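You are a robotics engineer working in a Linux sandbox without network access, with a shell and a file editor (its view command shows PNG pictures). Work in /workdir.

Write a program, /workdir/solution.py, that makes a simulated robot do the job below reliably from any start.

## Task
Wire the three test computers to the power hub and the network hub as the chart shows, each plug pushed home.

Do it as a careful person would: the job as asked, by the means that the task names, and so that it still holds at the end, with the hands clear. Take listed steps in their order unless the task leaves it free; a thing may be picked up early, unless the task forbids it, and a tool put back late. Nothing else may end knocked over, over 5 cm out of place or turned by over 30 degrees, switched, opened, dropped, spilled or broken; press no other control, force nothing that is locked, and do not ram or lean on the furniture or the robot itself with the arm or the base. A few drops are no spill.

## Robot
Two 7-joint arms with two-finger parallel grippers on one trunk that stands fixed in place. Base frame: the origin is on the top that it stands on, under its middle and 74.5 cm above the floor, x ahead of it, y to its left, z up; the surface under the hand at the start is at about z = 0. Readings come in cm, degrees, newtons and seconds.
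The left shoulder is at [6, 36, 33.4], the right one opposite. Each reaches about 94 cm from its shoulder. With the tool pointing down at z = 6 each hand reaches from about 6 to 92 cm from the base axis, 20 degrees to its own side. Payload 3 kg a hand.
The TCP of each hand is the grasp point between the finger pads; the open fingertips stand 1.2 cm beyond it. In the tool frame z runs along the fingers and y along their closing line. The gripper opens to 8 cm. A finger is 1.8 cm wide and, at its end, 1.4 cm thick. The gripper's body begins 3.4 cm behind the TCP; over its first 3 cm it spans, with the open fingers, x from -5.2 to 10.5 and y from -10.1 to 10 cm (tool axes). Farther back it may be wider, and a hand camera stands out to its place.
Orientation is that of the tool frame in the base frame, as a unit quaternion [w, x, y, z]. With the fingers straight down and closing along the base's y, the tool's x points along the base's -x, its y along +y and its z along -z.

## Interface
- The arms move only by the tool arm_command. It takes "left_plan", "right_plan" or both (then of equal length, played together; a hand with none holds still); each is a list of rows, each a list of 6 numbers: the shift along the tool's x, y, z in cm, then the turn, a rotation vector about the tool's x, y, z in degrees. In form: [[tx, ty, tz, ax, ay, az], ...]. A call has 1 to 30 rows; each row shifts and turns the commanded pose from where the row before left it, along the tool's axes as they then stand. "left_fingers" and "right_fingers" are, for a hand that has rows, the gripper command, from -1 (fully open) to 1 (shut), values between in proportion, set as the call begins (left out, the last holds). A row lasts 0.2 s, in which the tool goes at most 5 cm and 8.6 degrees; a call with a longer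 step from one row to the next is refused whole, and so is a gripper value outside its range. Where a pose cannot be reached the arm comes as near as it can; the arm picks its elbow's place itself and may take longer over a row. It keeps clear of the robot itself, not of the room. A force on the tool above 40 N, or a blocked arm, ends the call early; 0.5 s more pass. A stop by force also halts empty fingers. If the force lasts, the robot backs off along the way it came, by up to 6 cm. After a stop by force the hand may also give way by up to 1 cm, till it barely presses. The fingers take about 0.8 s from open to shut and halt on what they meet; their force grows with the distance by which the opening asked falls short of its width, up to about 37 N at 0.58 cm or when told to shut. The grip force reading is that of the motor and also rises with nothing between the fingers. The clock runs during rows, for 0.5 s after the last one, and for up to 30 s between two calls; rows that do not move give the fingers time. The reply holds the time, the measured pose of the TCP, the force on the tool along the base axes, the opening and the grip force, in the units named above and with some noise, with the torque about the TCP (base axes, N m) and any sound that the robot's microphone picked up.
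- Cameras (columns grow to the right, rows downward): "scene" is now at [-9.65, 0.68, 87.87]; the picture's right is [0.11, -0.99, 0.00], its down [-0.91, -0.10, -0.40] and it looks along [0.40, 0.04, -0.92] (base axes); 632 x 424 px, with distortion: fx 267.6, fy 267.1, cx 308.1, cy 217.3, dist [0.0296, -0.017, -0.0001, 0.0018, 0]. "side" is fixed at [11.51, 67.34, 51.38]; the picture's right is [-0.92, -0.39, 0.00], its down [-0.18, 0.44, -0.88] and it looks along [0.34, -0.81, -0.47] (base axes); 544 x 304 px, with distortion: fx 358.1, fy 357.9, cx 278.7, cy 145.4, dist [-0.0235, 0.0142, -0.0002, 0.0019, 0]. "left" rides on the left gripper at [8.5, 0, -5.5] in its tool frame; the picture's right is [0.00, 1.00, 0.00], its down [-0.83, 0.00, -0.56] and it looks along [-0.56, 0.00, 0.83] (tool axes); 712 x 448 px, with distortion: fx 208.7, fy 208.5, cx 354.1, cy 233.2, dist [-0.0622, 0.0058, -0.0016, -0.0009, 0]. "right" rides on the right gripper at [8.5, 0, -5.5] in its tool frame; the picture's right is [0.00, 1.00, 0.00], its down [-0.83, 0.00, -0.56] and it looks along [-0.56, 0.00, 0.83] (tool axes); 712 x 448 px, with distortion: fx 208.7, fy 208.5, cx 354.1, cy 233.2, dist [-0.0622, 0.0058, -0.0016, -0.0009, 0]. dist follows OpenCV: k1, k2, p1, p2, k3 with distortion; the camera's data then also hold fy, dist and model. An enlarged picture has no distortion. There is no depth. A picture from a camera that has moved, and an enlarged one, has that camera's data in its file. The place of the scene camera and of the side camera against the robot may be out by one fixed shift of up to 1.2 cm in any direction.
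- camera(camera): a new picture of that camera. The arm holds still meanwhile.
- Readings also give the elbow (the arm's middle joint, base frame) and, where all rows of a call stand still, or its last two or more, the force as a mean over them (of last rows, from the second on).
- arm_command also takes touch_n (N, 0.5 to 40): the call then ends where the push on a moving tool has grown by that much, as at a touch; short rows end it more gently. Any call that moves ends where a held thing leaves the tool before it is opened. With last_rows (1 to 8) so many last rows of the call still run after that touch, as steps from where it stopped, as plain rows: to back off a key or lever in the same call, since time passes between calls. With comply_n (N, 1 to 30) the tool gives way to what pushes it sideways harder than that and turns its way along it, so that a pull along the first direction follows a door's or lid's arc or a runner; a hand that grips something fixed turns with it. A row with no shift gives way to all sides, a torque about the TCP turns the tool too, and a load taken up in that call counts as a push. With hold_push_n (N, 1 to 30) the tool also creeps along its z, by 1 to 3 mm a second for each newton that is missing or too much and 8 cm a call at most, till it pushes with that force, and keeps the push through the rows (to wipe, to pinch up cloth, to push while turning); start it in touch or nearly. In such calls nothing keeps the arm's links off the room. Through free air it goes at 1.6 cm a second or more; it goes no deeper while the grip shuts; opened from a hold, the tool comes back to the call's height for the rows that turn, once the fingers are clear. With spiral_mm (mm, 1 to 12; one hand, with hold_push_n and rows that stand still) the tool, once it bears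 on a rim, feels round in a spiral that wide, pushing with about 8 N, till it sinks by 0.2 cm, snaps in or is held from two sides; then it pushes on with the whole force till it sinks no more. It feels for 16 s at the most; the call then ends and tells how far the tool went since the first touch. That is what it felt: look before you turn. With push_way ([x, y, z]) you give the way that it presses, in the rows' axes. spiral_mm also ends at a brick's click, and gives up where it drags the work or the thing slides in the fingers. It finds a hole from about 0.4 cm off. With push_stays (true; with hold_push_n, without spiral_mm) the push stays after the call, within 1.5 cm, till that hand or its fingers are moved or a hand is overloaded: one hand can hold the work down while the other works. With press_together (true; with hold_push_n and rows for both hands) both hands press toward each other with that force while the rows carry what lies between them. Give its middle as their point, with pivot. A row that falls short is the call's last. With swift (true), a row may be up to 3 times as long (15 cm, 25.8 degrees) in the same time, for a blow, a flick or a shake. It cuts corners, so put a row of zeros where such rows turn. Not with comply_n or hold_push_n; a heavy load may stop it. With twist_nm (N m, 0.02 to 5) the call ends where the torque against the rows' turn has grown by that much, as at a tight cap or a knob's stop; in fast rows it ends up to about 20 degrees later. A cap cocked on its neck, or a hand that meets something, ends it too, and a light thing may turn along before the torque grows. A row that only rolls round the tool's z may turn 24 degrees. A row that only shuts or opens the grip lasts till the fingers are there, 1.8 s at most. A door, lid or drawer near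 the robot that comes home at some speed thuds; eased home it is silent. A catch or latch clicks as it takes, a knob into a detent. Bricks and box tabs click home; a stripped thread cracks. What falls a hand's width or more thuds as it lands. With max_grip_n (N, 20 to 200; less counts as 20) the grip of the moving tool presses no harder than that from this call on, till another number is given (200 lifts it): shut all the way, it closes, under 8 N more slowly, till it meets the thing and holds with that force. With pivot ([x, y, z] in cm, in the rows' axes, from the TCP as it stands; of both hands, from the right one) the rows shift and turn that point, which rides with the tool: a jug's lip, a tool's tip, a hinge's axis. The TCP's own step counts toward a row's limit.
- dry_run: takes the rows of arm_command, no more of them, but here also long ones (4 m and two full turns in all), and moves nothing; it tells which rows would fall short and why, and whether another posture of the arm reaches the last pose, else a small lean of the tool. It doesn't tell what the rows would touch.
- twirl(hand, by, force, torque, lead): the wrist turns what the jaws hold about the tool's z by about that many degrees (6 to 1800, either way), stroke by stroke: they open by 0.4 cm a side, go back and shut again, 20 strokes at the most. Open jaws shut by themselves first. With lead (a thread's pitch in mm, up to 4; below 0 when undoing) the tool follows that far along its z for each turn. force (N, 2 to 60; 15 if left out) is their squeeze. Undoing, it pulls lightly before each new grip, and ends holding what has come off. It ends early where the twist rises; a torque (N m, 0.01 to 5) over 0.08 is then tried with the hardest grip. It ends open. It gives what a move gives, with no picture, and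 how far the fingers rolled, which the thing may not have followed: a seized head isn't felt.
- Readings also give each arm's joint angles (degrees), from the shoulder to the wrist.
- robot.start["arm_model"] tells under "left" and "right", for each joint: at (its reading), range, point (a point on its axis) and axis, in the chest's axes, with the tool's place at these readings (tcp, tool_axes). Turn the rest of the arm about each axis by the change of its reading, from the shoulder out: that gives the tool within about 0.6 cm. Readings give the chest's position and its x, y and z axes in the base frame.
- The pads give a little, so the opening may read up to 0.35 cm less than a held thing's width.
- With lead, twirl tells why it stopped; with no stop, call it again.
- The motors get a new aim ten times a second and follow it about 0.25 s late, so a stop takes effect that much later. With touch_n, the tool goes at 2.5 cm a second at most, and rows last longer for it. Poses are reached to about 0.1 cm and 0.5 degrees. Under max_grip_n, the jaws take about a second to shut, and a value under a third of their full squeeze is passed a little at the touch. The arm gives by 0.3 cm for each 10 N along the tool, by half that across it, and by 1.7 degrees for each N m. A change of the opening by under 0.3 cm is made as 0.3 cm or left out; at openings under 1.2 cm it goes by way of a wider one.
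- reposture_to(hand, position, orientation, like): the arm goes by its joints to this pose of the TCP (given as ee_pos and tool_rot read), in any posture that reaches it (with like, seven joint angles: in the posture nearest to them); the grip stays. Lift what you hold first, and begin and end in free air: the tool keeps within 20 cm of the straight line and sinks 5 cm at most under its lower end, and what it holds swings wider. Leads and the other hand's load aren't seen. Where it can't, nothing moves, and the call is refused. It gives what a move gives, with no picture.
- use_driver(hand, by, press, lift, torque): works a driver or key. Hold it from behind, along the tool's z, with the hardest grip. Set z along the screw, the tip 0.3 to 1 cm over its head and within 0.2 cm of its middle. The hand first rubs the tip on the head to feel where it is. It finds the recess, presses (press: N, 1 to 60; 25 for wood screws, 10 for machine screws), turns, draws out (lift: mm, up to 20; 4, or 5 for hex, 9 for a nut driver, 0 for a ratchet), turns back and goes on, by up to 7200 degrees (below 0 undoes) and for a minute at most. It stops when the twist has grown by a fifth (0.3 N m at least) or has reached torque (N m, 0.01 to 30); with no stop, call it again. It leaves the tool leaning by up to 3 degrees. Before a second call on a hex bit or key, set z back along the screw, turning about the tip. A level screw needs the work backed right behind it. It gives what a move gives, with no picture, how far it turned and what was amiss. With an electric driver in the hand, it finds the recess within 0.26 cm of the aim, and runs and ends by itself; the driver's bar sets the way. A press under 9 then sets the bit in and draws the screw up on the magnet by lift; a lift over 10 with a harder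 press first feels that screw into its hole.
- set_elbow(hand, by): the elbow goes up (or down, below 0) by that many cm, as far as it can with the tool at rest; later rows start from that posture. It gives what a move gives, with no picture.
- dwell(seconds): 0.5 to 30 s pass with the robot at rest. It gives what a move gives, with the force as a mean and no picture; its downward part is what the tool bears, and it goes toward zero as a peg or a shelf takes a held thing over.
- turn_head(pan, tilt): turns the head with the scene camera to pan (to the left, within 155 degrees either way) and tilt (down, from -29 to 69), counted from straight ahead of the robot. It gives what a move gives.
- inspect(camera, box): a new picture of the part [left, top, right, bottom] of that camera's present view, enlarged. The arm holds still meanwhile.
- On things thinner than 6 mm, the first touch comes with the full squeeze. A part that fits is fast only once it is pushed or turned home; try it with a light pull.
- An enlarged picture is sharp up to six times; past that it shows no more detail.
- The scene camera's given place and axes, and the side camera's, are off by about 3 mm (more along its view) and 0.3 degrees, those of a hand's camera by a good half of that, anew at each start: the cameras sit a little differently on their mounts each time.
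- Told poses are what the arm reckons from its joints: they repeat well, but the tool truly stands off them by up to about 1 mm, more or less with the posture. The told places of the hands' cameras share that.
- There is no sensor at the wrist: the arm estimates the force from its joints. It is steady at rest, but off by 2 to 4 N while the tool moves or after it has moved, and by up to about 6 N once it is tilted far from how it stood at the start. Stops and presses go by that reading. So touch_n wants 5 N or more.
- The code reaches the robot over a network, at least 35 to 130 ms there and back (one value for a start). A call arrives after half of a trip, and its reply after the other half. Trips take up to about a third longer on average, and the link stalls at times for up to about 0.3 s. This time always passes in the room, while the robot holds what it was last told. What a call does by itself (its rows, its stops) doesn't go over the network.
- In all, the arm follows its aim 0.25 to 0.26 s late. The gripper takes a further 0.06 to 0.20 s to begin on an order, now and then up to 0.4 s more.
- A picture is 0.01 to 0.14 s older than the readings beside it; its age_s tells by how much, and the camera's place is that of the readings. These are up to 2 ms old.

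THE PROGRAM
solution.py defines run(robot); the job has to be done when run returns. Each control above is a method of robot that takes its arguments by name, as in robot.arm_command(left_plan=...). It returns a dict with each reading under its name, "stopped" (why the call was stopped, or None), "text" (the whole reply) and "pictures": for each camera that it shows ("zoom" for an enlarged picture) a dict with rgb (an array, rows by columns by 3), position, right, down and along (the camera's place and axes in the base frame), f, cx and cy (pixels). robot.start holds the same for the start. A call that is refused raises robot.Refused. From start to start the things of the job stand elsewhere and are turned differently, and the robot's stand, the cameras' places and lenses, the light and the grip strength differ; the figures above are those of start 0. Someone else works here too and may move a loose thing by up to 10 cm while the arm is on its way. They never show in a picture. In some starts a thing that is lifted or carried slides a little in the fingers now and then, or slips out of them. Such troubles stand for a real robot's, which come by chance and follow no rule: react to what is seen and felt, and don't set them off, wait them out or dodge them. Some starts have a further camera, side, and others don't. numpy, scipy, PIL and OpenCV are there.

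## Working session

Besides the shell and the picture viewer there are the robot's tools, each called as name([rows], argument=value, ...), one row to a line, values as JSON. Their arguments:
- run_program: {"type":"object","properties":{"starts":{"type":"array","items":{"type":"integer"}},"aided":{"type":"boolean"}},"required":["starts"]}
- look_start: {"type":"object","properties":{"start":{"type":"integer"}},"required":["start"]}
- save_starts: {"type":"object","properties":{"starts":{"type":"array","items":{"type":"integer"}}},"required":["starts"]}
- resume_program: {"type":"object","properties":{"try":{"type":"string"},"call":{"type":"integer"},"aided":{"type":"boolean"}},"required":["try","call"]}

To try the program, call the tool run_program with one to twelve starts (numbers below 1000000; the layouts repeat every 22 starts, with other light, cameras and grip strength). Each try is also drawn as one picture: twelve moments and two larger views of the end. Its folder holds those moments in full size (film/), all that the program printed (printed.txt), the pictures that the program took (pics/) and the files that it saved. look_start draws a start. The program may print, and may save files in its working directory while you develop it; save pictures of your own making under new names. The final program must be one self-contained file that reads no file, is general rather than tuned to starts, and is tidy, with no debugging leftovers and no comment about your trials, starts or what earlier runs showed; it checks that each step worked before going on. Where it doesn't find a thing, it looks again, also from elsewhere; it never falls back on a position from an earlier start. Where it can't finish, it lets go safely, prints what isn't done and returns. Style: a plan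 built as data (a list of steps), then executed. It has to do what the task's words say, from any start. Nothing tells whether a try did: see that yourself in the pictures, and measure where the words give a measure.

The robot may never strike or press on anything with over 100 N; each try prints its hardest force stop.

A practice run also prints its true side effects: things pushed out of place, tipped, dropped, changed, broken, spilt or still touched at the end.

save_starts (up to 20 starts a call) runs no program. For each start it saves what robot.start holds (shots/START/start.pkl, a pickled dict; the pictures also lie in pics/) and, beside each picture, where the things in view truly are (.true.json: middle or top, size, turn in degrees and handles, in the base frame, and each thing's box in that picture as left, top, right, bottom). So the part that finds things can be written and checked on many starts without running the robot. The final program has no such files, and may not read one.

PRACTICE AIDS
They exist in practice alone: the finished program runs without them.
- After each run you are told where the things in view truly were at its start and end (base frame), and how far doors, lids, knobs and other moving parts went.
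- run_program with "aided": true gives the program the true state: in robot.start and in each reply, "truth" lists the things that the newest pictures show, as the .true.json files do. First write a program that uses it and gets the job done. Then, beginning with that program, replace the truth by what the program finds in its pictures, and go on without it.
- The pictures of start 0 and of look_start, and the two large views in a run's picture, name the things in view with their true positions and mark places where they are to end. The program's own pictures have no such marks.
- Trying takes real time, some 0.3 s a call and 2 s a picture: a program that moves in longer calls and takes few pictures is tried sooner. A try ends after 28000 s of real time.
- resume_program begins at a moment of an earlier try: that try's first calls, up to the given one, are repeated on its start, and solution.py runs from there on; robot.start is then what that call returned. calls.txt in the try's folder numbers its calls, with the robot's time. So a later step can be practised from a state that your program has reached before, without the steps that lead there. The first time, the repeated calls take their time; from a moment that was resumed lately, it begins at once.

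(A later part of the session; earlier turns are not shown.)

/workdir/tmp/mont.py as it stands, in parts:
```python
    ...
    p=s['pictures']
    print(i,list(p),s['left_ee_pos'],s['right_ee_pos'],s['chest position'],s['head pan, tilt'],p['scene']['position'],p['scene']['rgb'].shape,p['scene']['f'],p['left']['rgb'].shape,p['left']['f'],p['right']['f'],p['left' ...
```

View /workdir/runs/003_start0/film.png

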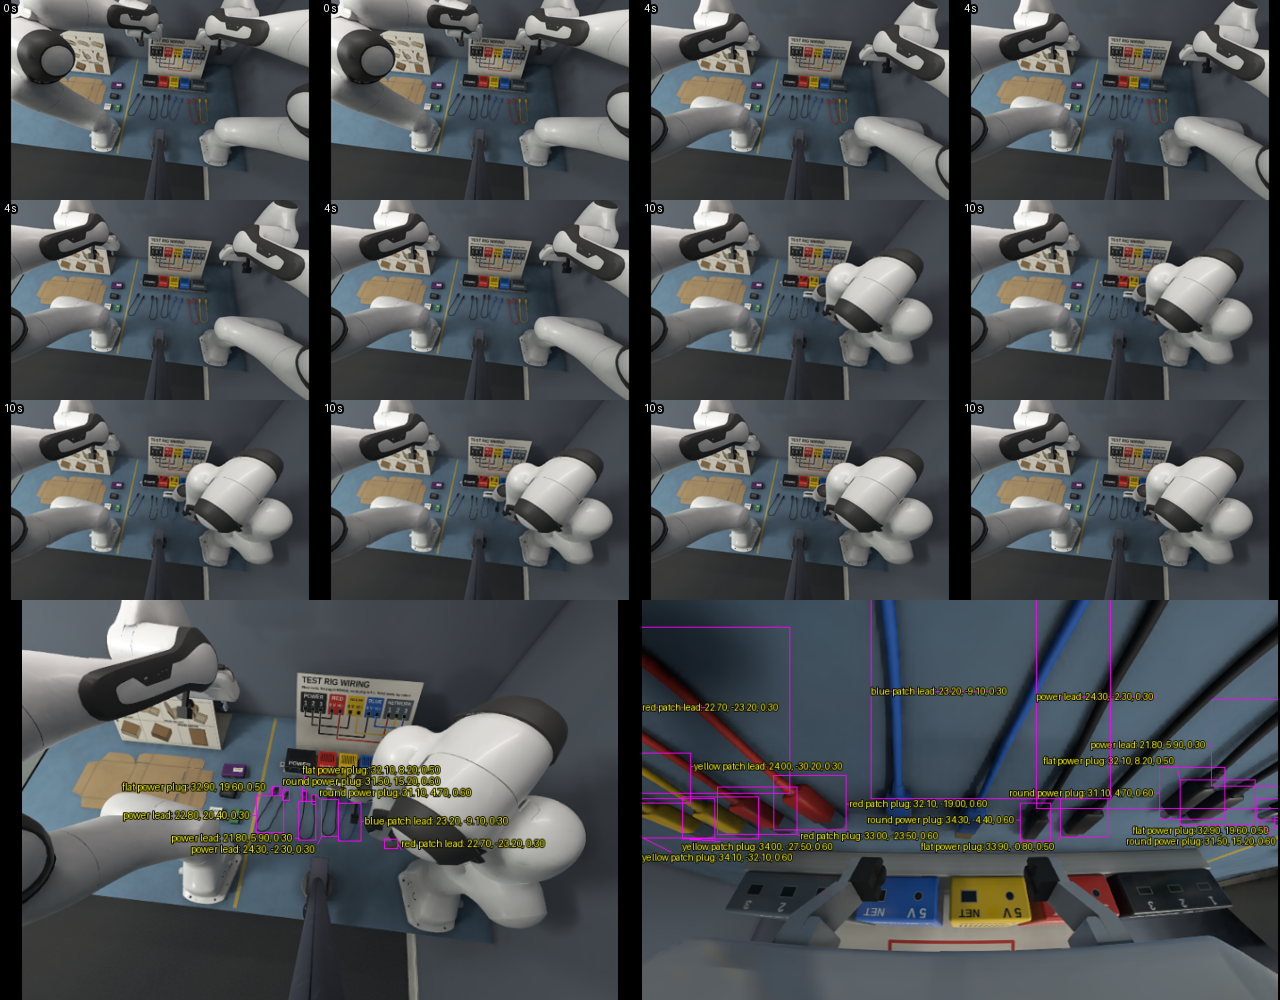

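View /workdir/runs/003_start0/pics/004_zoom.png

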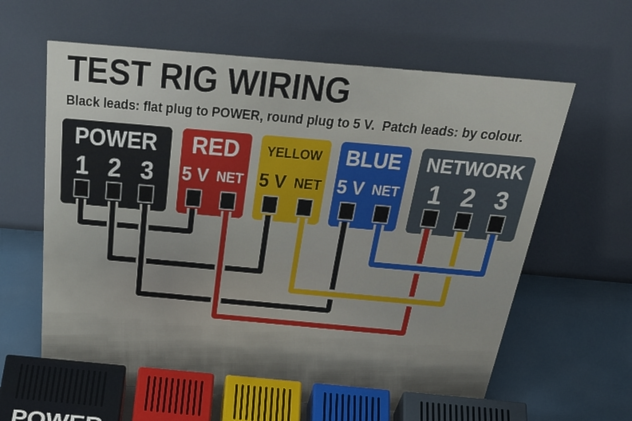

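View /workdir/runs/003_start0/pics/005_zoom.png

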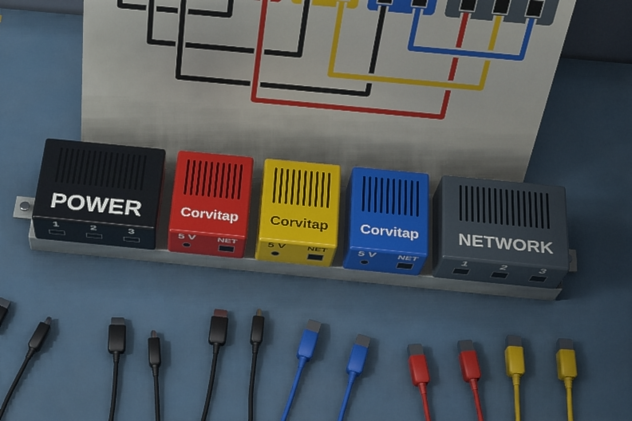

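View /workdir/runs/003_start0/pics/006_zoom.png

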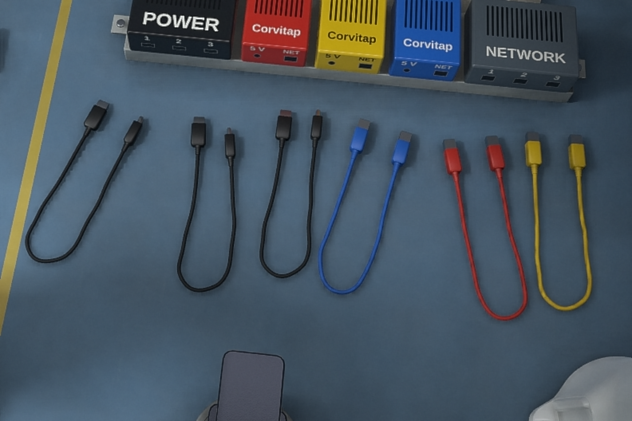

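View /workdir/runs/003_start0/pics/008_right.png

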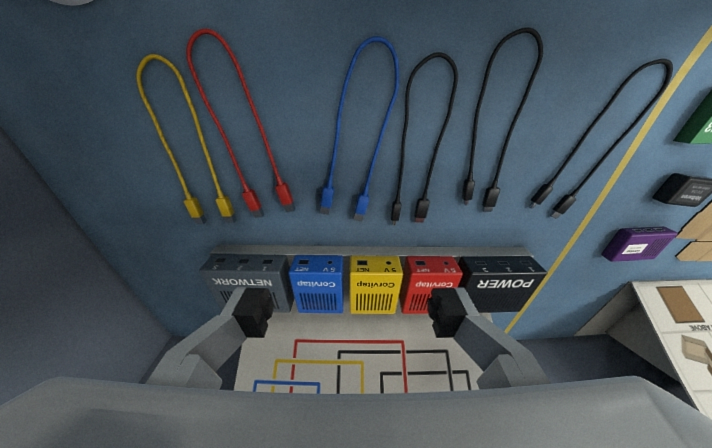

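View /workdir/runs/003_start0/pics/010_right.png

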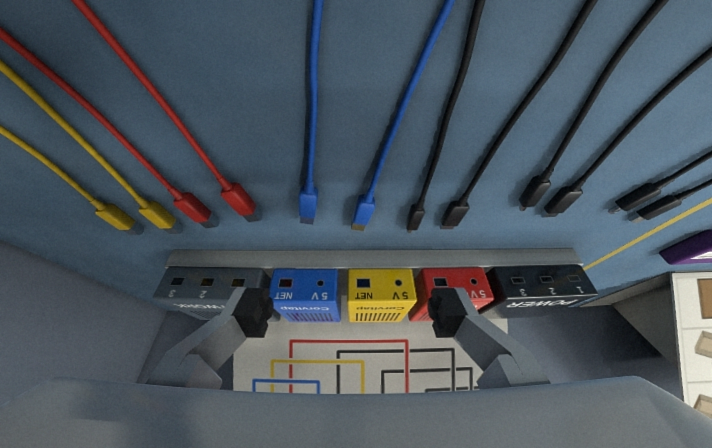

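View /workdir/runs/003_start0/pics/014_zoom.png

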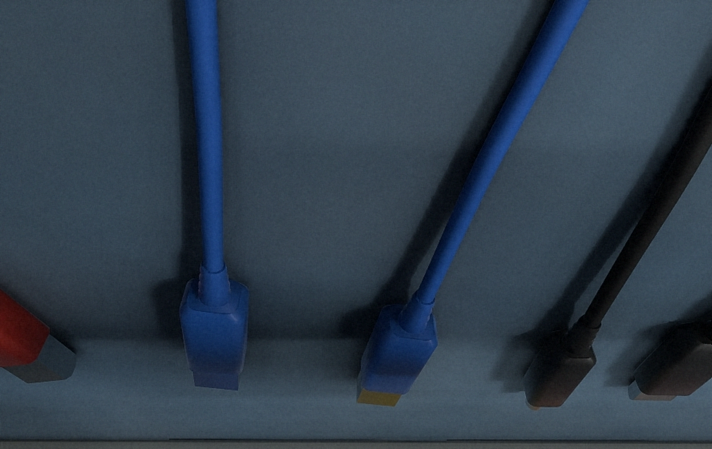

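```bash
cd /workdir; mkdir -p dev; cat > dev/base.py <<'E'
import numpy as np, pickle, cv2
from scipy.spatial.transform import Rotation as Rot
def quat2R(q): return Rot.from_quat([q[1],q[2],q[3],q[0]]).as_matrix()
D=np.array([[-1,0,0],[0,1,0],[0,0,-1.]])
def tool(yaw=0,pitch=0,roll=0):
    return Rot.from_euler('z',yaw,degrees=True).as_matrix()@Rot.from_euler('x',roll,degrees=True).as_matrix()@Rot.from_euler('y',-pitch,degrees=True).as_matrix()@D
def project(c,P):
    P=np.asarray(P,float)-np.array(c['position'])
    x=P@np.array(c['right']);y=P@np.array(c['down']);z=P@np.array(c['along'])
    x=x/z;y=y/z
    if 'dist' in c:
        k1,k2,p1,p2,k3=c['dist'];r2=x*x+y*y;f=1+k1*r2+k2*r2**2+k3*r2**3
        x,y=x*f+2*p1*x*y+p2*(r2+2*x*x),y*f+p1*(r2+2*y*y)+2*p2*x*y
    return np.stack([c['f']*x+c['cx'],c.get('fy',c['f'])*y+c['cy']],-1)
def ray(c,uv):
    uv=np.asarray(uv,float)
    xd=(uv[...,0]-c['cx'])/c['f'];yd=(uv[...,1]-c['cy'])/c.get('fy',c['f'])
    x,y=xd,yd
    if 'dist' in c:
        k1,k2,p1,p2,k3=c['dist']
        for i in range(30):
            r2=x*x+y*y;f=1+k1*r2+k2*r2**2+k3*r2**3
            x,y=(xd-2*p1*x*y-p2*(r2+2*x*x))/f,(yd-p1*(r2+2*y*y)-2*p2*x*y)/f
    d=x[...,None]*np.array(c['right'])+y[...,None]*np.array(c['down'])+np.array(c['along'])
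    return d/np.linalg.norm(d,axis=-1,keepdims=True)
def onz(c,uv,z):
    d=ray(c,uv);p=np.array(c['position']);return p+d*((z-p[2])/d[...,2])[...,None]
def tri(obs):
    A=np.zeros((3,3));b=np.zeros(3)
    for c,uv in obs:
        d=ray(c,uv);M=np.eye(3)-np.outer(d,d);A+=M;b+=M@np.array(c['position'])
    P=np.linalg.solve(A,b);return P,[np.round(project(c,P)-uv,1) for c,uv in obs]
class A:
    def __init__(s,robot):
        s.r=robot; s.last=robot.start; s.cam={}
    def pose(s,h): return np.array(s.last[h+'_ee_pos']),quat2R(s.last[h+'_tool_rot'])
    def rows(s,h,p,R,step=4.0,ang=8):
        p0,R0=s.pose(h)
        rv=Rot.from_matrix(R0.T@R).as_rotvec()
        n=int(max(1,np.ceil(np.linalg.norm(p-p0)/step),np.ceil(np.degrees(np.linalg.norm(rv))/ang)))
        out=[];Rc=R0
        for i in range(n):
            out.append([float(v) for v in list(Rc.T@(p-p0)/n)+list(np.degrees(rv)/n)]); Rc=Rc@Rot.from_rotvec(rv/n).as_matrix()
        return out
    def go(s,h,p,R,step=4.0,hold=0,**k):
        s.last=s.r.arm_command(**{h+'_plan':s.rows(h,np.array(p,float),R,step)+[[0]*6]*hold},**k)
        s.show(h,p)
    def show(s,h,p=None):
        L=s.last
        print(L['t'],h,None if p is None else np.round(p,2),L[h+'_ee_pos'],L[h+'_tool_rot'],'F',L[h+'_wrist_force'],'T',L[h+'_ft_torque'],'w',L[h+'_grip_width'],L[h+'_finger_force'],L[h+'_joint angles'],L['stopped'],[ (k,L[k]) for k in L if 'sound' in k or 'hear' in k])
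    def shot(s,h):
        r=s.r.camera(camera=h); s.cam[h]=r['pictures'][h]; return s.cam[h]
    def zoom(s,h,P,z=6):
        c=s.cam[h];u,v=project(c,P);H,W=c['rgb'].shape[:2]
        w,hh=W/z/2,H/z/2
        u=np.clip(u,w,W-w);v=np.clip(v,hh,H-hh)
        r=s.r.inspect(camera=h,box=[int(round(x)) for x in (u-w,v-hh,u+w,v+hh)]); return r['pictures']['zoom']
E
cat > dev/u.py <<'E'
import json,cv2,numpy as np,sys
sys.path.insert(0,'/workdir/dev')
from base import *
def load(path):
    c=json.load(open(path+'.json'))
    for k in ['position','right','down','along','dist']:
        if k in c: c[k]=np.array(c[k])
    c['rgb']=cv2.imread(path+'.png')[...,::-1].copy();return c
def mont(paths,out,cols=2,scale=1,gamma=1):
    ims=[]
    for p in paths:
        im=cv2.imread(p) if isinstance(p,str) else p
        im=cv2.resize(im,None,fx=scale,fy=scale,interpolation=cv2.INTER_AREA if scale<1 else cv2.INTER_CUBIC)
        if gamma!=1: im=((im/255.)**gamma*255).astype(np.uint8)
        if isinstance(p,str): cv2.putText(im,p.split('/')[-1][:-4],(5,18),0,0.55,(0,255,255),1)
        ims.append(im)
    H=max(i.shape[0] for i in ims);W=max(i.shape[1] for i in ims)
    rows=(len(ims)+cols-1)//cols
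    o=np.zeros((rows*H,cols*W,3),np.uint8)
    for k,im in enumerate(ims):
        o[k//cols*H:k//cols*H+im.shape[0],k%cols*W:k%cols*W+im.shape[1]]=im
    cv2.imwrite(out,o)
E
python3 - <<'E'
import sys;sys.path.insert(0,'dev')
from u import *
a=load('runs/003_start0/pics/005_zoom');b=load('runs/003_start0/pics/010_right');c=load('runs/003_start0/pics/008_right')
print(tri([(a,(275,253)),(b,(397,282))]))
print(tri([(a,(315,257)),(b,(363,282))]))
print(tri([(a,(58,231)),(b,(573,278))]))
print(tri([(a,(539,278)),(b,(176,281))]))
print(tri([(a,(259,234)),(b,(416,300))]))
print(tri([(a,(265,158)),(c,(403,313))]))
E
```

```text
(array([40.56515807, -5.372933  ,  3.99930762]), [array([ 1.6, -0.5]), array([ 1.4, -0.5])])
(array([40.46525596, -8.94728816,  4.03441687]), [array([ 1. , -0.1]), array([ 0.9, -0.2])])
(array([40.7709181 , 14.65709066,  4.02784231]), [array([ 0.5, -0.9]), array([ 0.8, -0.6])])
(array([ 40.39654875, -28.93081846,   4.09506749]), [array([-0.1, -0.1]), array([-0.2, -0.1])])
(array([41.30032571, -3.60292298,  5.71928354]), [array([ 0.4, -0.2]), array([ 0.5, -0.2])])
(array([48.24336887, -3.15889318,  7.02937996]), [array([-4. ,  2.6]), array([-2.2,  1.8])])
```

```bash
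cd /workdir; cp dev/base.py solution.py; cat >> solution.py <<'E'
def run(robot):
    a=A(robot)
    a.go('left',[40,35,35],tool())
    a.go('right',[38,-26,20],tool())
    for y in (-26,-16.5,-7):
        a.go('right',[38,y,7],tool(),hold=2)
        a.shot('right')
        a.zoom('right',[40.5,y,4.3],4)
        a.zoom('right',[33.5,{-26:-27.5,-16.5:-19,-7:-4.4}[y],0.6],4)
    a.go('right',[38,-7,20],tool())
    a.go('right',[40,-35,30],tool())
    a.go('left',[38,12,20],tool())
    for y in (12,2):
        a.go('left',[38,y,7],tool(),hold=2)
        a.shot('left')
        a.zoom('left',[40.5,y,4.3],4)
        a.zoom('left',[33,{12:8.2,2:-0.8}[y],0.6],4)
    a.go('left',[38,12,7],tool(),hold=2)
    a.shot('left')
    for y in (14.66,11.5,8.4): a.zoom('left',[40.5,y,4.0],6)
    # side views of plugs
    a.go('left',[33,22,15],tool(-45))
    a.go('left',[33,19,4],tool(-90),hold=2)
    a.shot('left')
    a.zoom('left',[32.9,19.6,0.5],4)
    a.zoom('left',[31.5,15.2,0.5],4)
    a.go('left',[33,19,15],tool(-90))
    a.go('left',[33,19,15],tool(-170))
    a.go('left',[29,18,8],tool(-170),hold=2)
    a.shot('left')
    a.zoom('left',[33.9,19.6,0.5],6)
    a.zoom('left',[32.5,15.2,0.5],6)
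    a.go('left',[33,22,25],tool(-90))
    a.go('left',[40,35,30],tool())
    a.go('right',[33,-32,15],tool(45))
    a.go('right',[33,-31,4],tool(90),hold=2)
    a.shot('right')
    a.zoom('right',[34.1,-32.1,0.6],4)
    a.go('right',[33,-31,15],tool(90))
    a.go('right',[33,-29,15],tool(170))
    a.go('right',[30,-28,8],tool(170),hold=2)
    a.shot('right')
    a.zoom('right',[35,-27.5,0.6],6)
E
```

```text
(no output)
```

run_program(starts=[0])

```text
start 0: the program ran to its end; ended at 51 s after 52 calls; force stops 0; side effects: none; picture: runs/004_start0/film.png
truly, at the start (base frame, cm): power lead middle [22.8, 20.4, 0.3]; flat power plug middle [32.9, 19.6, 0.5], turned -108.0 degrees; round power plug middle [31.5, 15.2, 0.6], turned -108.0 degrees; power lead middle [21.8, 5.9, 0.3]; flat power plug middle [32.1, 8.2, 0.5], turned -85.0 degrees; round power plug middle [31.1, 4.7, 0.6], turned -81.0 degrees; power lead middle [24.3, -2.3, 0.3]; flat power plug middle [33.9, -0.8, 0.5], turned -91.0 degrees; round power plug middle [34.3, -4.4, 0.6], turned -91.0 degrees; red patch lead middle [22.7, -23.2, 0.3]; red patch plug middle [32.1, -19.0, 0.6], turned -79.0 degrees; red patch plug middle [33.0, -23.5, 0.6], turned -79.0 degrees; yellow patch lead middle [24.0, -30.2, 0.3]; yellow patch plug middle [34.0, -27.5, 0.6], turned -88.0 degrees; yellow patch plug middle [34.1, -32.1, 0.6], turned -88.0 degrees; blue patch lead middle [23.2, -9.1, 0.3]
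truly, at the end (base frame, cm): power lead middle [22.8, 20.4, 0.3]; flat power plug middle [32.9, 19.6, 0.5], turned -108.0 degrees; round power plug middle [31.5, 15.2, 0.6], turned -108.0 degrees; power lead middle [21.8, 5.9, 0.3]; flat power plug middle [32.1, 8.2, 0.5], turned -85.0 degrees; round power plug middle [31.1, 4.7, 0.6], turned -81.0 degrees; power lead middle [24.3, -2.3, 0.3]; flat power plug middle [33.9, -0.8, 0.5], turned -91.0 degrees; round power plug middle [34.3, -4.4, 0.6], turned -91.0 degrees; red patch lead middle [22.7, -23.2, 0.3]; red patch plug middle [32.1, -19.0, 0.6], turned -79.0 degrees; red patch plug middle [33.0, -23.5, 0.6], turned -79.0 degrees; yellow patch lead middle [24.0, -30.2, 0.3]; yellow patch plug middle [34.0, -27.5, 0.6], turned -88.0 degrees; yellow patch plug middle [34.1, -32.1, 0.6], turned -88.0 degrees; blue patch lead middle [23.2, -9.1, 0.3]

19.7 left [38  2  7] [37.96, 1.97, 6.94] [0.0, 0.0, 1.0, 0.0] F [-1.0, -0.1, 2.1] T [-0.2, -0.25, 0.12] w 8.01 0.0 [31.1, 18.0, 13.6, 142.9, -12.3, 20.0, 55.7] None []
21.8 left [38 12  7] [38.1, 11.98, 6.97] [0.001, 0.0, 1.0, -0.002] F [-0.4, -0.9, 1.4] T [0.04, 0.03, 0.05] w 8.01 0.0 [21.6, 11.1, 12.9, 155.2, -9.8, 14.0, 43.9] None []
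24.4 left [33 22 15] [32.99, 22.1, 14.96] [0.0, 0.384, 0.923, 0.001] F [-1.0, -0.7, 0.1] T [-0.01, -0.12, 0.02] w 8.01 0.1 [19.3, -21.1, 10.5, 173.2, 7.9, 27.8, -23.2] None []
26.6 left [33 19  4] [32.98, 18.94, 4.0] [0.0, 0.707, 0.707, -0.001] F [0.6, -1.6, -0.5] T [0.06, 0.1, 0.13] w 8.01 0.0 [26.5, 10.9, 2.2, 167.7, -12.8, 1.4, -48.6] None []
28.3 left [33 19 15] [32.9, 19.03, 15.05] [0.0, 0.707, 0.707, -0.001] F [-1.6, -0.7, -0.3] T [0.08, -0.31, -0.03] w 8.01 0.1 [19.4, -18.7, 15.9, 170.6, 11.1, 27.8, -65.3] None []
31.1 left [33 19 15] [33.11, 18.93, 15.02] [0.0, 0.996, 0.086, 0.0] F [-1.3, 0.3, 1.3] T [-0.11, -0.16, 0.14] w 8.01 0.1 [32.8, -17.7, -0.7, 170.3, -0.6, 27.4, -137.5] None []
33.2 left [29 18  8] [29.07, 17.95, 8.05] [0.0, 0.996, 0.088, 0.0] F [-0.5, -0.9, 1.4] T [0.15, -0.06, -0.12] w 8.01 0.0 [84.8, -4.7, -54.1, 173.7, -23.1, 9.8, -116.3] None []
36.3 left [33 22 25] [32.85, 22.02, 24.93] [0.001, 0.707, 0.707, 0.001] F [-0.2, 0.0, 0.8] T [-0.01, -0.01, -0.15] w 8.01 0.0 [51.5, -43.2, -26.9, 167.3, -22.3, 54.7, -45.4] None []
39.4 left [40 35 30] [40.03, 35.04, 29.98] [0.001, -0.003, 1.0, 0.001] F [-1.3, -0.7, 0.9] T [-0.1, -0.01, 0.1] w 8.01 0.1 [23.4, -38.2, -21.3, 157.2, -15.2, 59.8, 14.6] None []
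42.9 right [ 33 -32  15] [33.04, -31.97, 15.06] [-0.001, -0.382, 0.924, 0.0] F [0.4, 1.4, 1.5] T [0.08, 0.27, 0.19] w 8.01 0.1 [-43.1, -55.2, 71.7, 172.7, 67.2, 57.8, -79.8] None []
45.1 right [ 33 -31   4] [33.04, -30.89, 4.03] [0.001, -0.706, 0.708, 0.0] F [-0.6, 0.3, 1.6] T [0.19, -0.07, 0.1] w 8.01 0.1 [-72.1, -40.0, 111.0, 165.8, 93.6, 36.9, -139.8] None []
46.6 right [ 33 -31  15] [33.01, -31.06, 15.02] [0.003, -0.706, 0.708, 0.0] F [0.0, 0.8, -0.3] T [0.16, 0.06, -0.14] w 8.01 0.0 [-39.0, -50.1, 68.8, 173.2, 64.1, 52.7, -121.0] None []
49.5 right [ 33 -29  15] [32.96, -28.95, 14.98] [0.002, 0.997, -0.083, -0.002] F [-0.1, 0.3, 2.2] T [0.07, -0.09, 0.03] w 8.01 0.1 [-29.1, -40.1, 60.3, 173.5, 53.9, 43.8, -191.2] None []
50.9 right [ 30 -28   8] [29.96, -27.98, 8.04] [-0.002, 0.996, -0.09, -0.003] F [2.4, 2.2, 1.1] T [-0.14, 0.15, 0.23] w 8.01 0.0 [-43.8, -41.1, 91.6, 173.4, 84.2, 41.7, -203.6] None []
```

```bash
cd /workdir; ls runs/004_start0/pics | grep png | tr '\n' ' '; python3 - <<'E'
import sys,glob;sys.path.insert(0,'dev')
from u import *
z=sorted(glob.glob('runs/004_start0/pics/*zoom.png'))
mont(z[:6],'tmp/a.png',2,gamma=0.75);mont(z[6:13],'tmp/b.png',2,gamma=0.75);mont(z[13:],'tmp/c.png',2,gamma=0.75)
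E
```

```text
000_left.png 000_right.png 000_scene.png 000_side.png 005_right.png 006_zoom.png 007_zoom.png 009_right.png 010_zoom.png 011_zoom.png 013_right.png 014_zoom.png 015_zoom.png 022_left.png 023_zoom.png 024_zoom.png 026_left.png 027_zoom.png 028_zoom.png 030_left.png 031_zoom.png 032_zoom.png 033_zoom.png 037_left.png 038_zoom.png 039_zoom.png 044_left.png 045_zoom.png 046_zoom.png 053_right.png 054_zoom.png 059_right.png 060_zoom.png 
```

View /workdir/tmp/a.png

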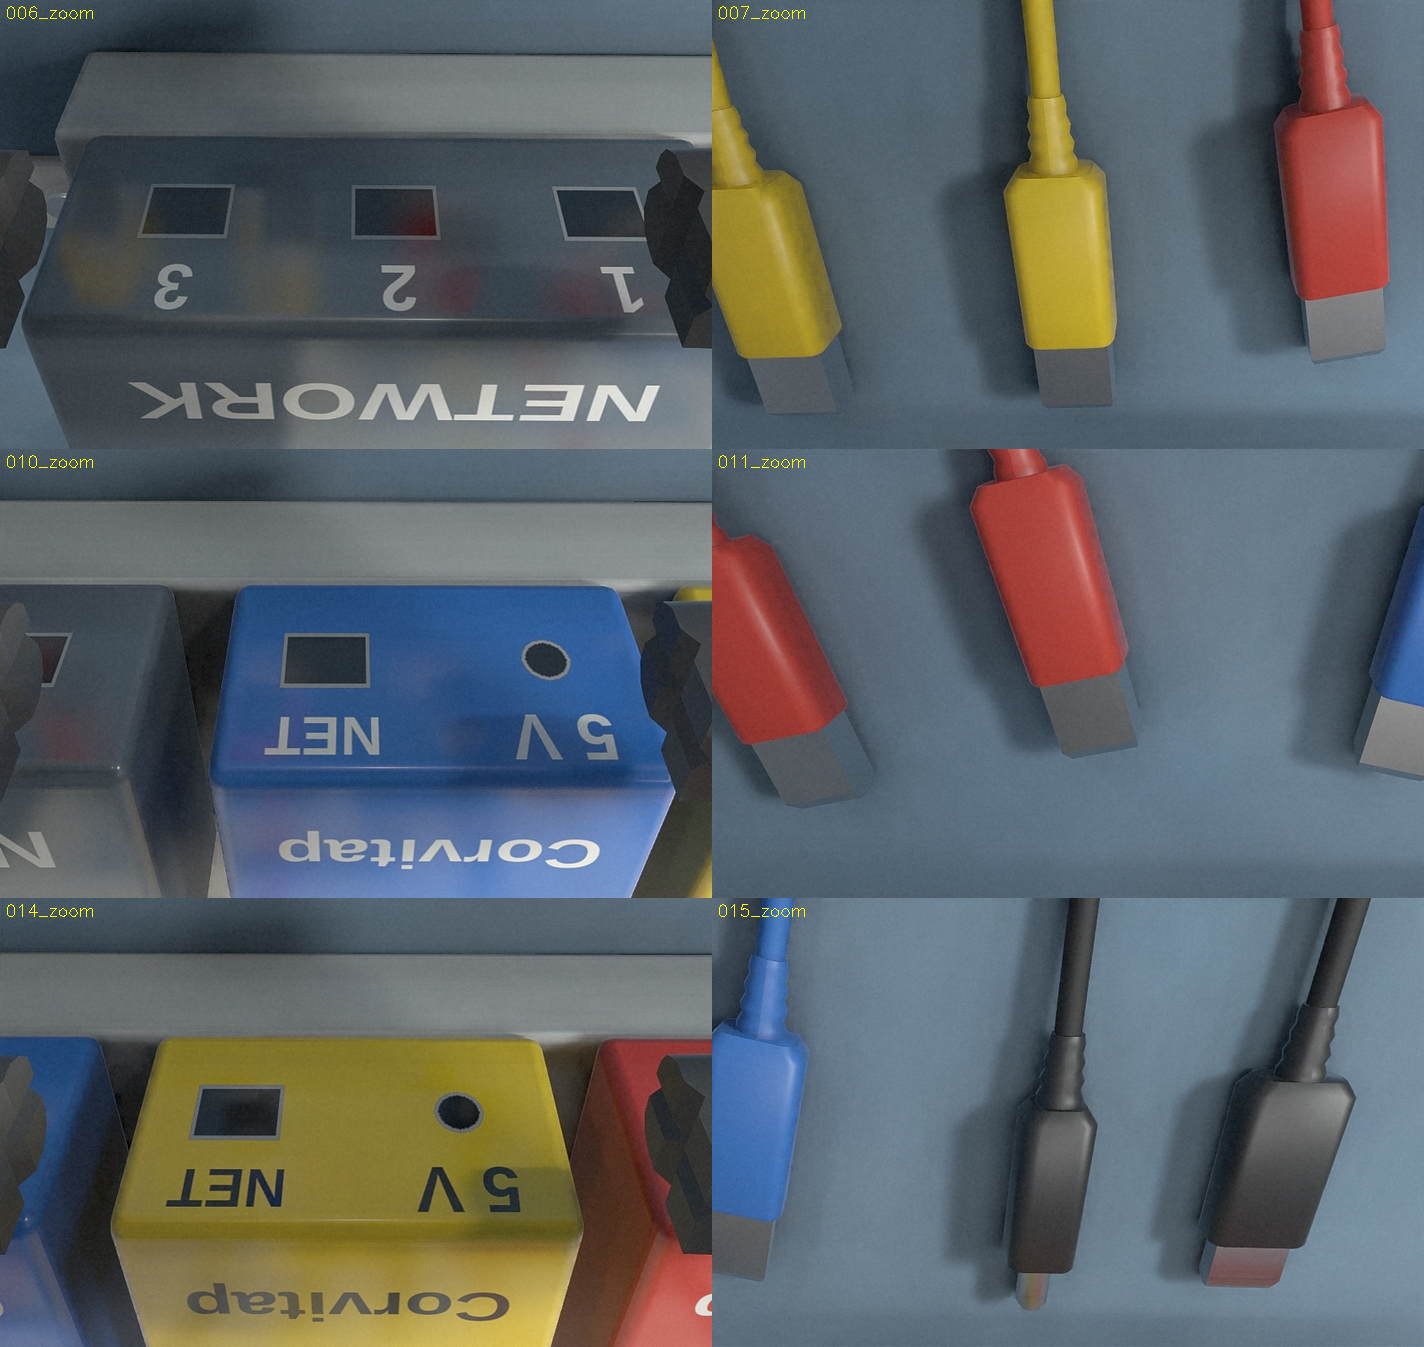

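View /workdir/tmp/b.png

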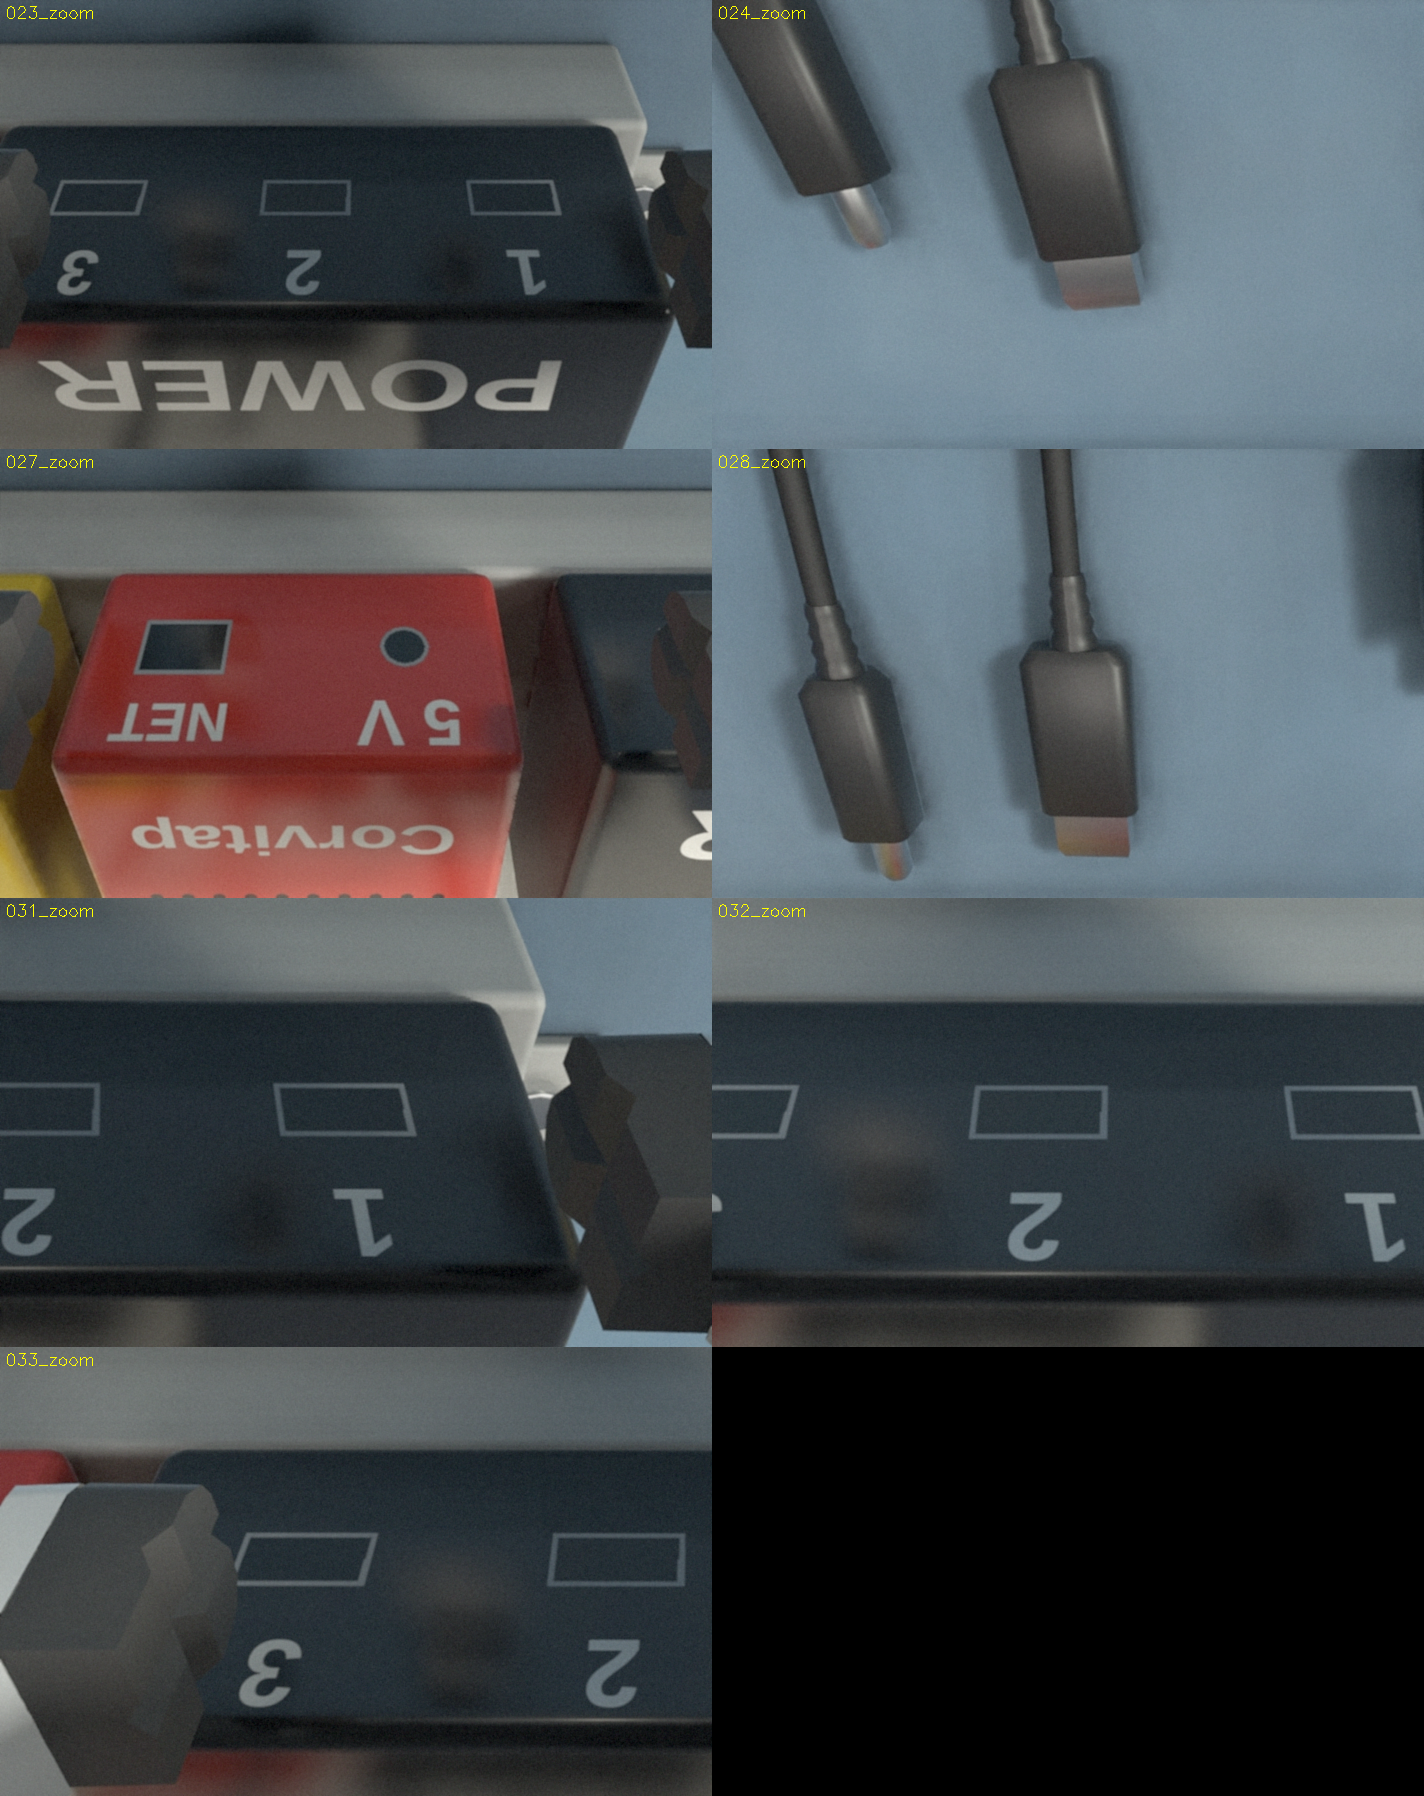

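View /workdir/tmp/c.png

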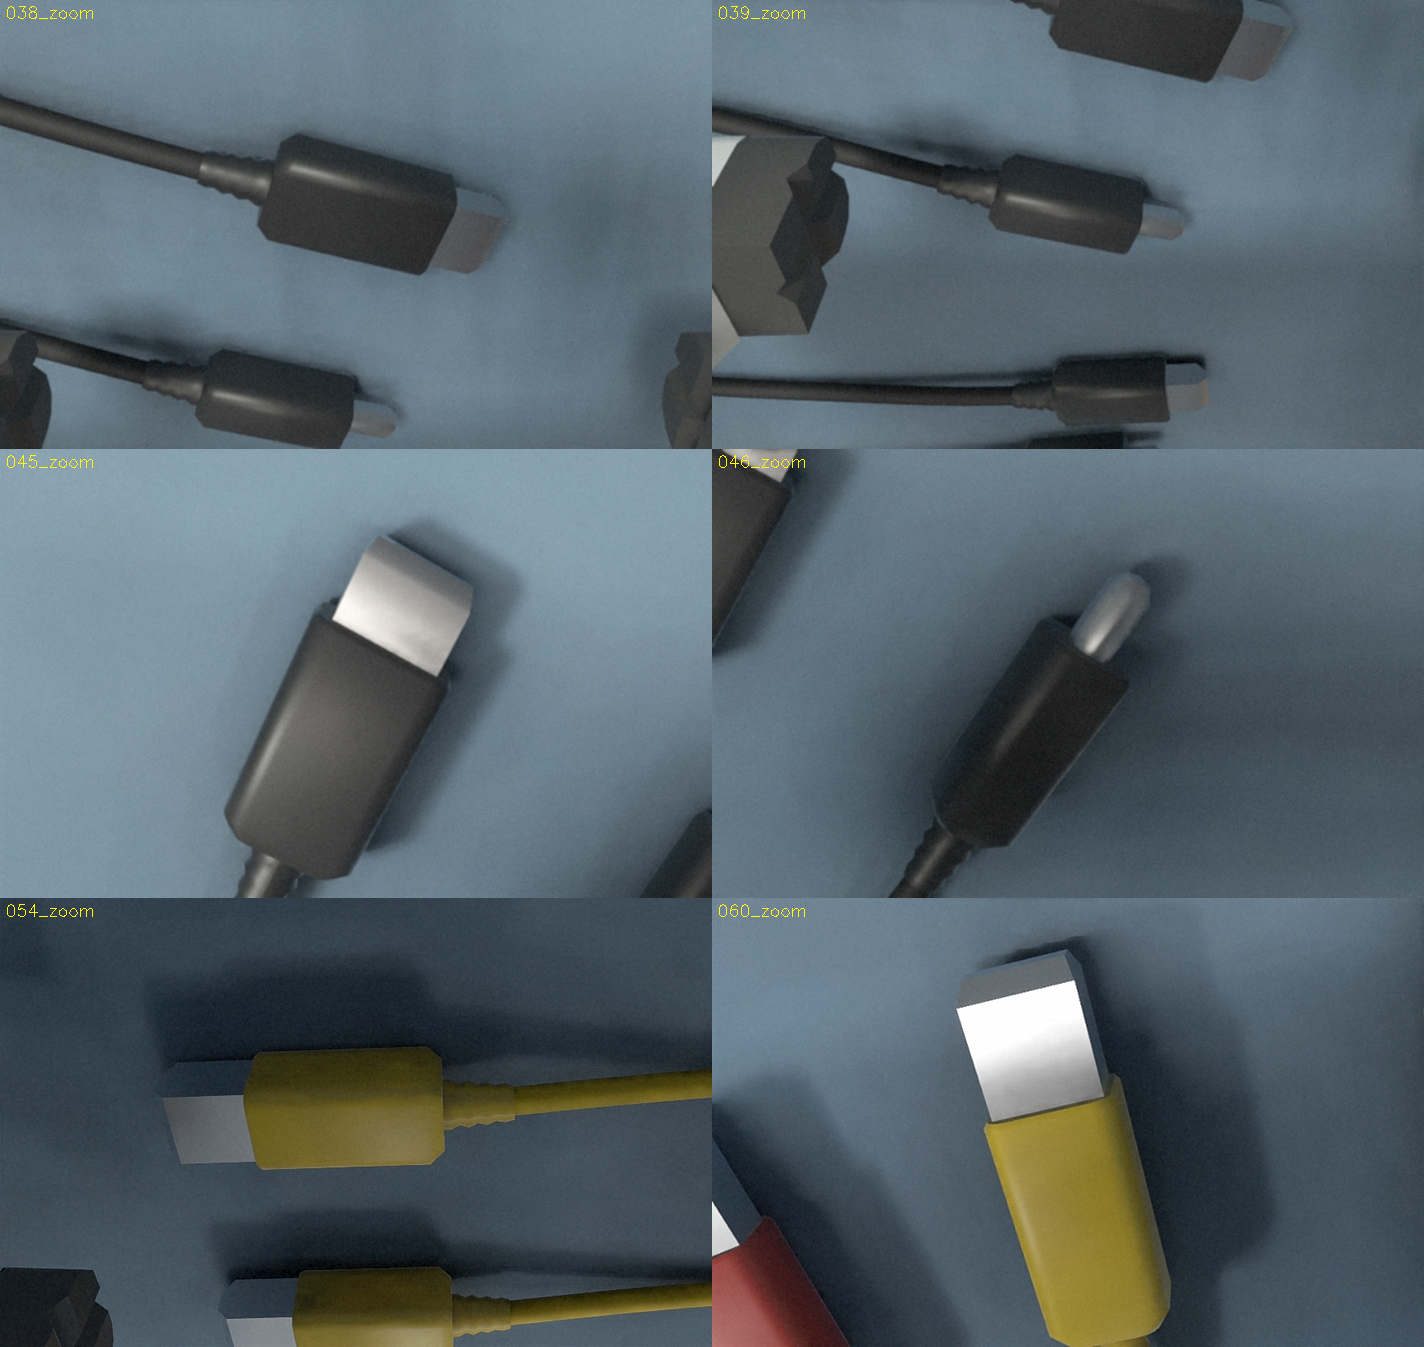

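```bash
cd /workdir; python3 - <<'E'
import sys,glob;sys.path.insert(0,'dev')
from u import *
np.set_printoptions(precision=3,suppress=True)
P='runs/004_start0/pics/'
c=load(P+'007_zoom');print({k:v for k,v in c.items() if k!='rgb'})
def f(c,pts,z): 
    for p in pts: print(p,onz(c,p,z))
print('yellow body top');f(c,[(1030-712,349),(1112-712,349),(1010-712,178),(1100-712,178)],1.2)
print('tip');f(c,[(1033-712,351),(1110-712,351),(1041-712,406),(1113-712,406)],1.0)
print('relief');f(c,[(1028-712,98),(1060-712,96)],0.7)
def onx(c,uv,x):
    d=ray(c,uv);p=np.array(c['position']);return p+d*((x-p[0])/d[...,0])[...,None]
for n,pts in [('006',[(152,186),(233,186),(226,237),(139,237),(353,187),(435,187),(439,238),(353,238),(554,188),(569,239),(100,137),(24,322),(90,53)]),
 ('010',[(289,185),(368,185),(368,237),(282,237),(522,211),(571,211),(546,191),(546,231),(240,137),(615,138),(212,330),(675,338)]),
 ('014',[(201,188),(283,188),(280,240),(192,240),(435,215),(483,215)]),
 ('027',[(147,172),(231,172),(226,224),(137,224),(381,197),(428,197)]),
 ('023',[(62,182),(147,182),(140,213),(52,213),(265,182),(349,182),(350,213),(261,213),(468,182),(552,182),(560,214),(472,214)])]:
    c=load(P+n+'_zoom');print(n,c['position'])
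    for p in pts: print(p,onx(c,p,40.55))
ims=[]
for n,box in [('054',(140,130,340,290)),('060',(200,30,440,250)),('045',(290,70,510,250)),('046',(320,100,480,240))]:
    im=cv2.imread(P+n+'_zoom.png')[box[1]:box[3],box[0]:box[2]]
    ims.append(cv2.resize(im,None,fx=3,fy=3,interpolation=cv2.INTER_CUBIC))
mont(ims,'tmp/a.png',2,gamma=0.6)
E
```

```text
{'position': array([ 29.47, -25.99,  12.56]), 'right': array([-0.004,  1.   , -0.001]), 'down': array([0.83 , 0.004, 0.557]), 'along': array([ 0.557,  0.002, -0.83 ]), 'f': 807.7, 'cx': 461.7, 'cy': 453.2, 'age_s': 0.046}
yellow body top
(318, 349) [ 35.149 -28.218   1.2  ]
(400, 349) [ 35.143 -26.94    1.2  ]
(298, 178) [ 32.536 -28.246   1.2  ]
(388, 178) [ 32.53  -27.005   1.2  ]
tip
(321, 351) [ 35.284 -28.213   1.   ]
(398, 351) [ 35.278 -26.989   1.   ]
(329, 406) [ 36.297 -28.175   1.   ]
(401, 406) [ 36.291 -26.98    1.   ]
relief
(316, 98) [ 31.598 -27.983   0.7  ]
(348, 96) [ 31.571 -27.544   0.7  ]
006 [ 29.47 -25.98  12.56]
(152, 186) [ 40.55  -29.463   3.697]
(233, 186) [ 40.55  -28.09    3.691]
(226, 237) [ 40.55  -28.07    4.685]
(139, 237) [ 40.55  -29.455   4.69 ]
(353, 187) [ 40.55  -26.053   3.703]
(435, 187) [ 40.55  -24.661   3.697]
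(439, 238) [ 40.55  -24.674   4.69 ]
(353, 238) [ 40.55  -26.045   4.695]
(554, 188) [ 40.55  -22.643   3.709]
(569, 239) [ 40.55  -22.603   4.7  ]
(100, 137) [ 40.55  -30.637   2.618]
(24, 322) [ 40.55  -30.79    6.106]
(90, 53) [ 40.55  -31.446   0.387]
010 [ 29.52 -16.52  12.48]
(289, 185) [ 40.55  -17.602   3.655]
(368, 185) [ 40.55  -16.266   3.658]
(368, 237) [ 40.55  -16.282   4.668]
(282, 237) [ 40.55  -17.647   4.665]
(522, 211) [ 40.55  -13.751   4.185]
(571, 211) [ 40.55  -12.948   4.186]
(546, 191) [ 40.55  -13.278   3.788]
(546, 231) [ 40.55  -13.433   4.564]
(240, 137) [ 40.55  -18.554   2.595]
(615, 138) [ 40.55  -11.803   2.632]
(212, 330) [ 40.55  -18.535   6.189]
(675, 338) [ 40.55  -11.956   6.322]
014 [29.52 -6.96 12.54]
(201, 188) [40.55  -9.65   3.661]
(283, 188) [40.55  -8.26   3.662]
(280, 240) [40.55  -8.227  4.677]
(192, 240) [40.55  -9.627  4.676]
(435, 215) [40.55  -5.727  4.208]
(483, 215) [40.55  -4.94   4.208]
027 [29.46  2.04 12.45]
(147, 172) [40.55  -1.604  3.384]
(231, 172) [40.55  -0.158  3.386]
(226, 224) [40.55  -0.101  4.425]
(137, 224) [40.55  -1.538  4.423]
(381, 197) [40.55   2.413  3.906]
(428, 197) [40.55   3.197  3.907]
023 [29.5  11.98 12.57]
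(62, 182) [40.55   6.985  3.581]
(147, 182) [40.55   8.436  3.582]
(140, 213) [40.55   8.456  4.211]
(52, 213) [40.55   7.011  4.21 ]
(265, 182) [40.55  10.452  3.584]
(349, 182) [40.55  11.886  3.586]
(350, 213) [40.55  11.906  4.215]
(261, 213) [40.55  10.444  4.213]
(468, 182) [40.55  13.919  3.588]
(552, 182) [40.55  15.355  3.589]
(560, 214) [40.55  15.353  4.238]
(472, 214) [40.55  13.909  4.236]
```

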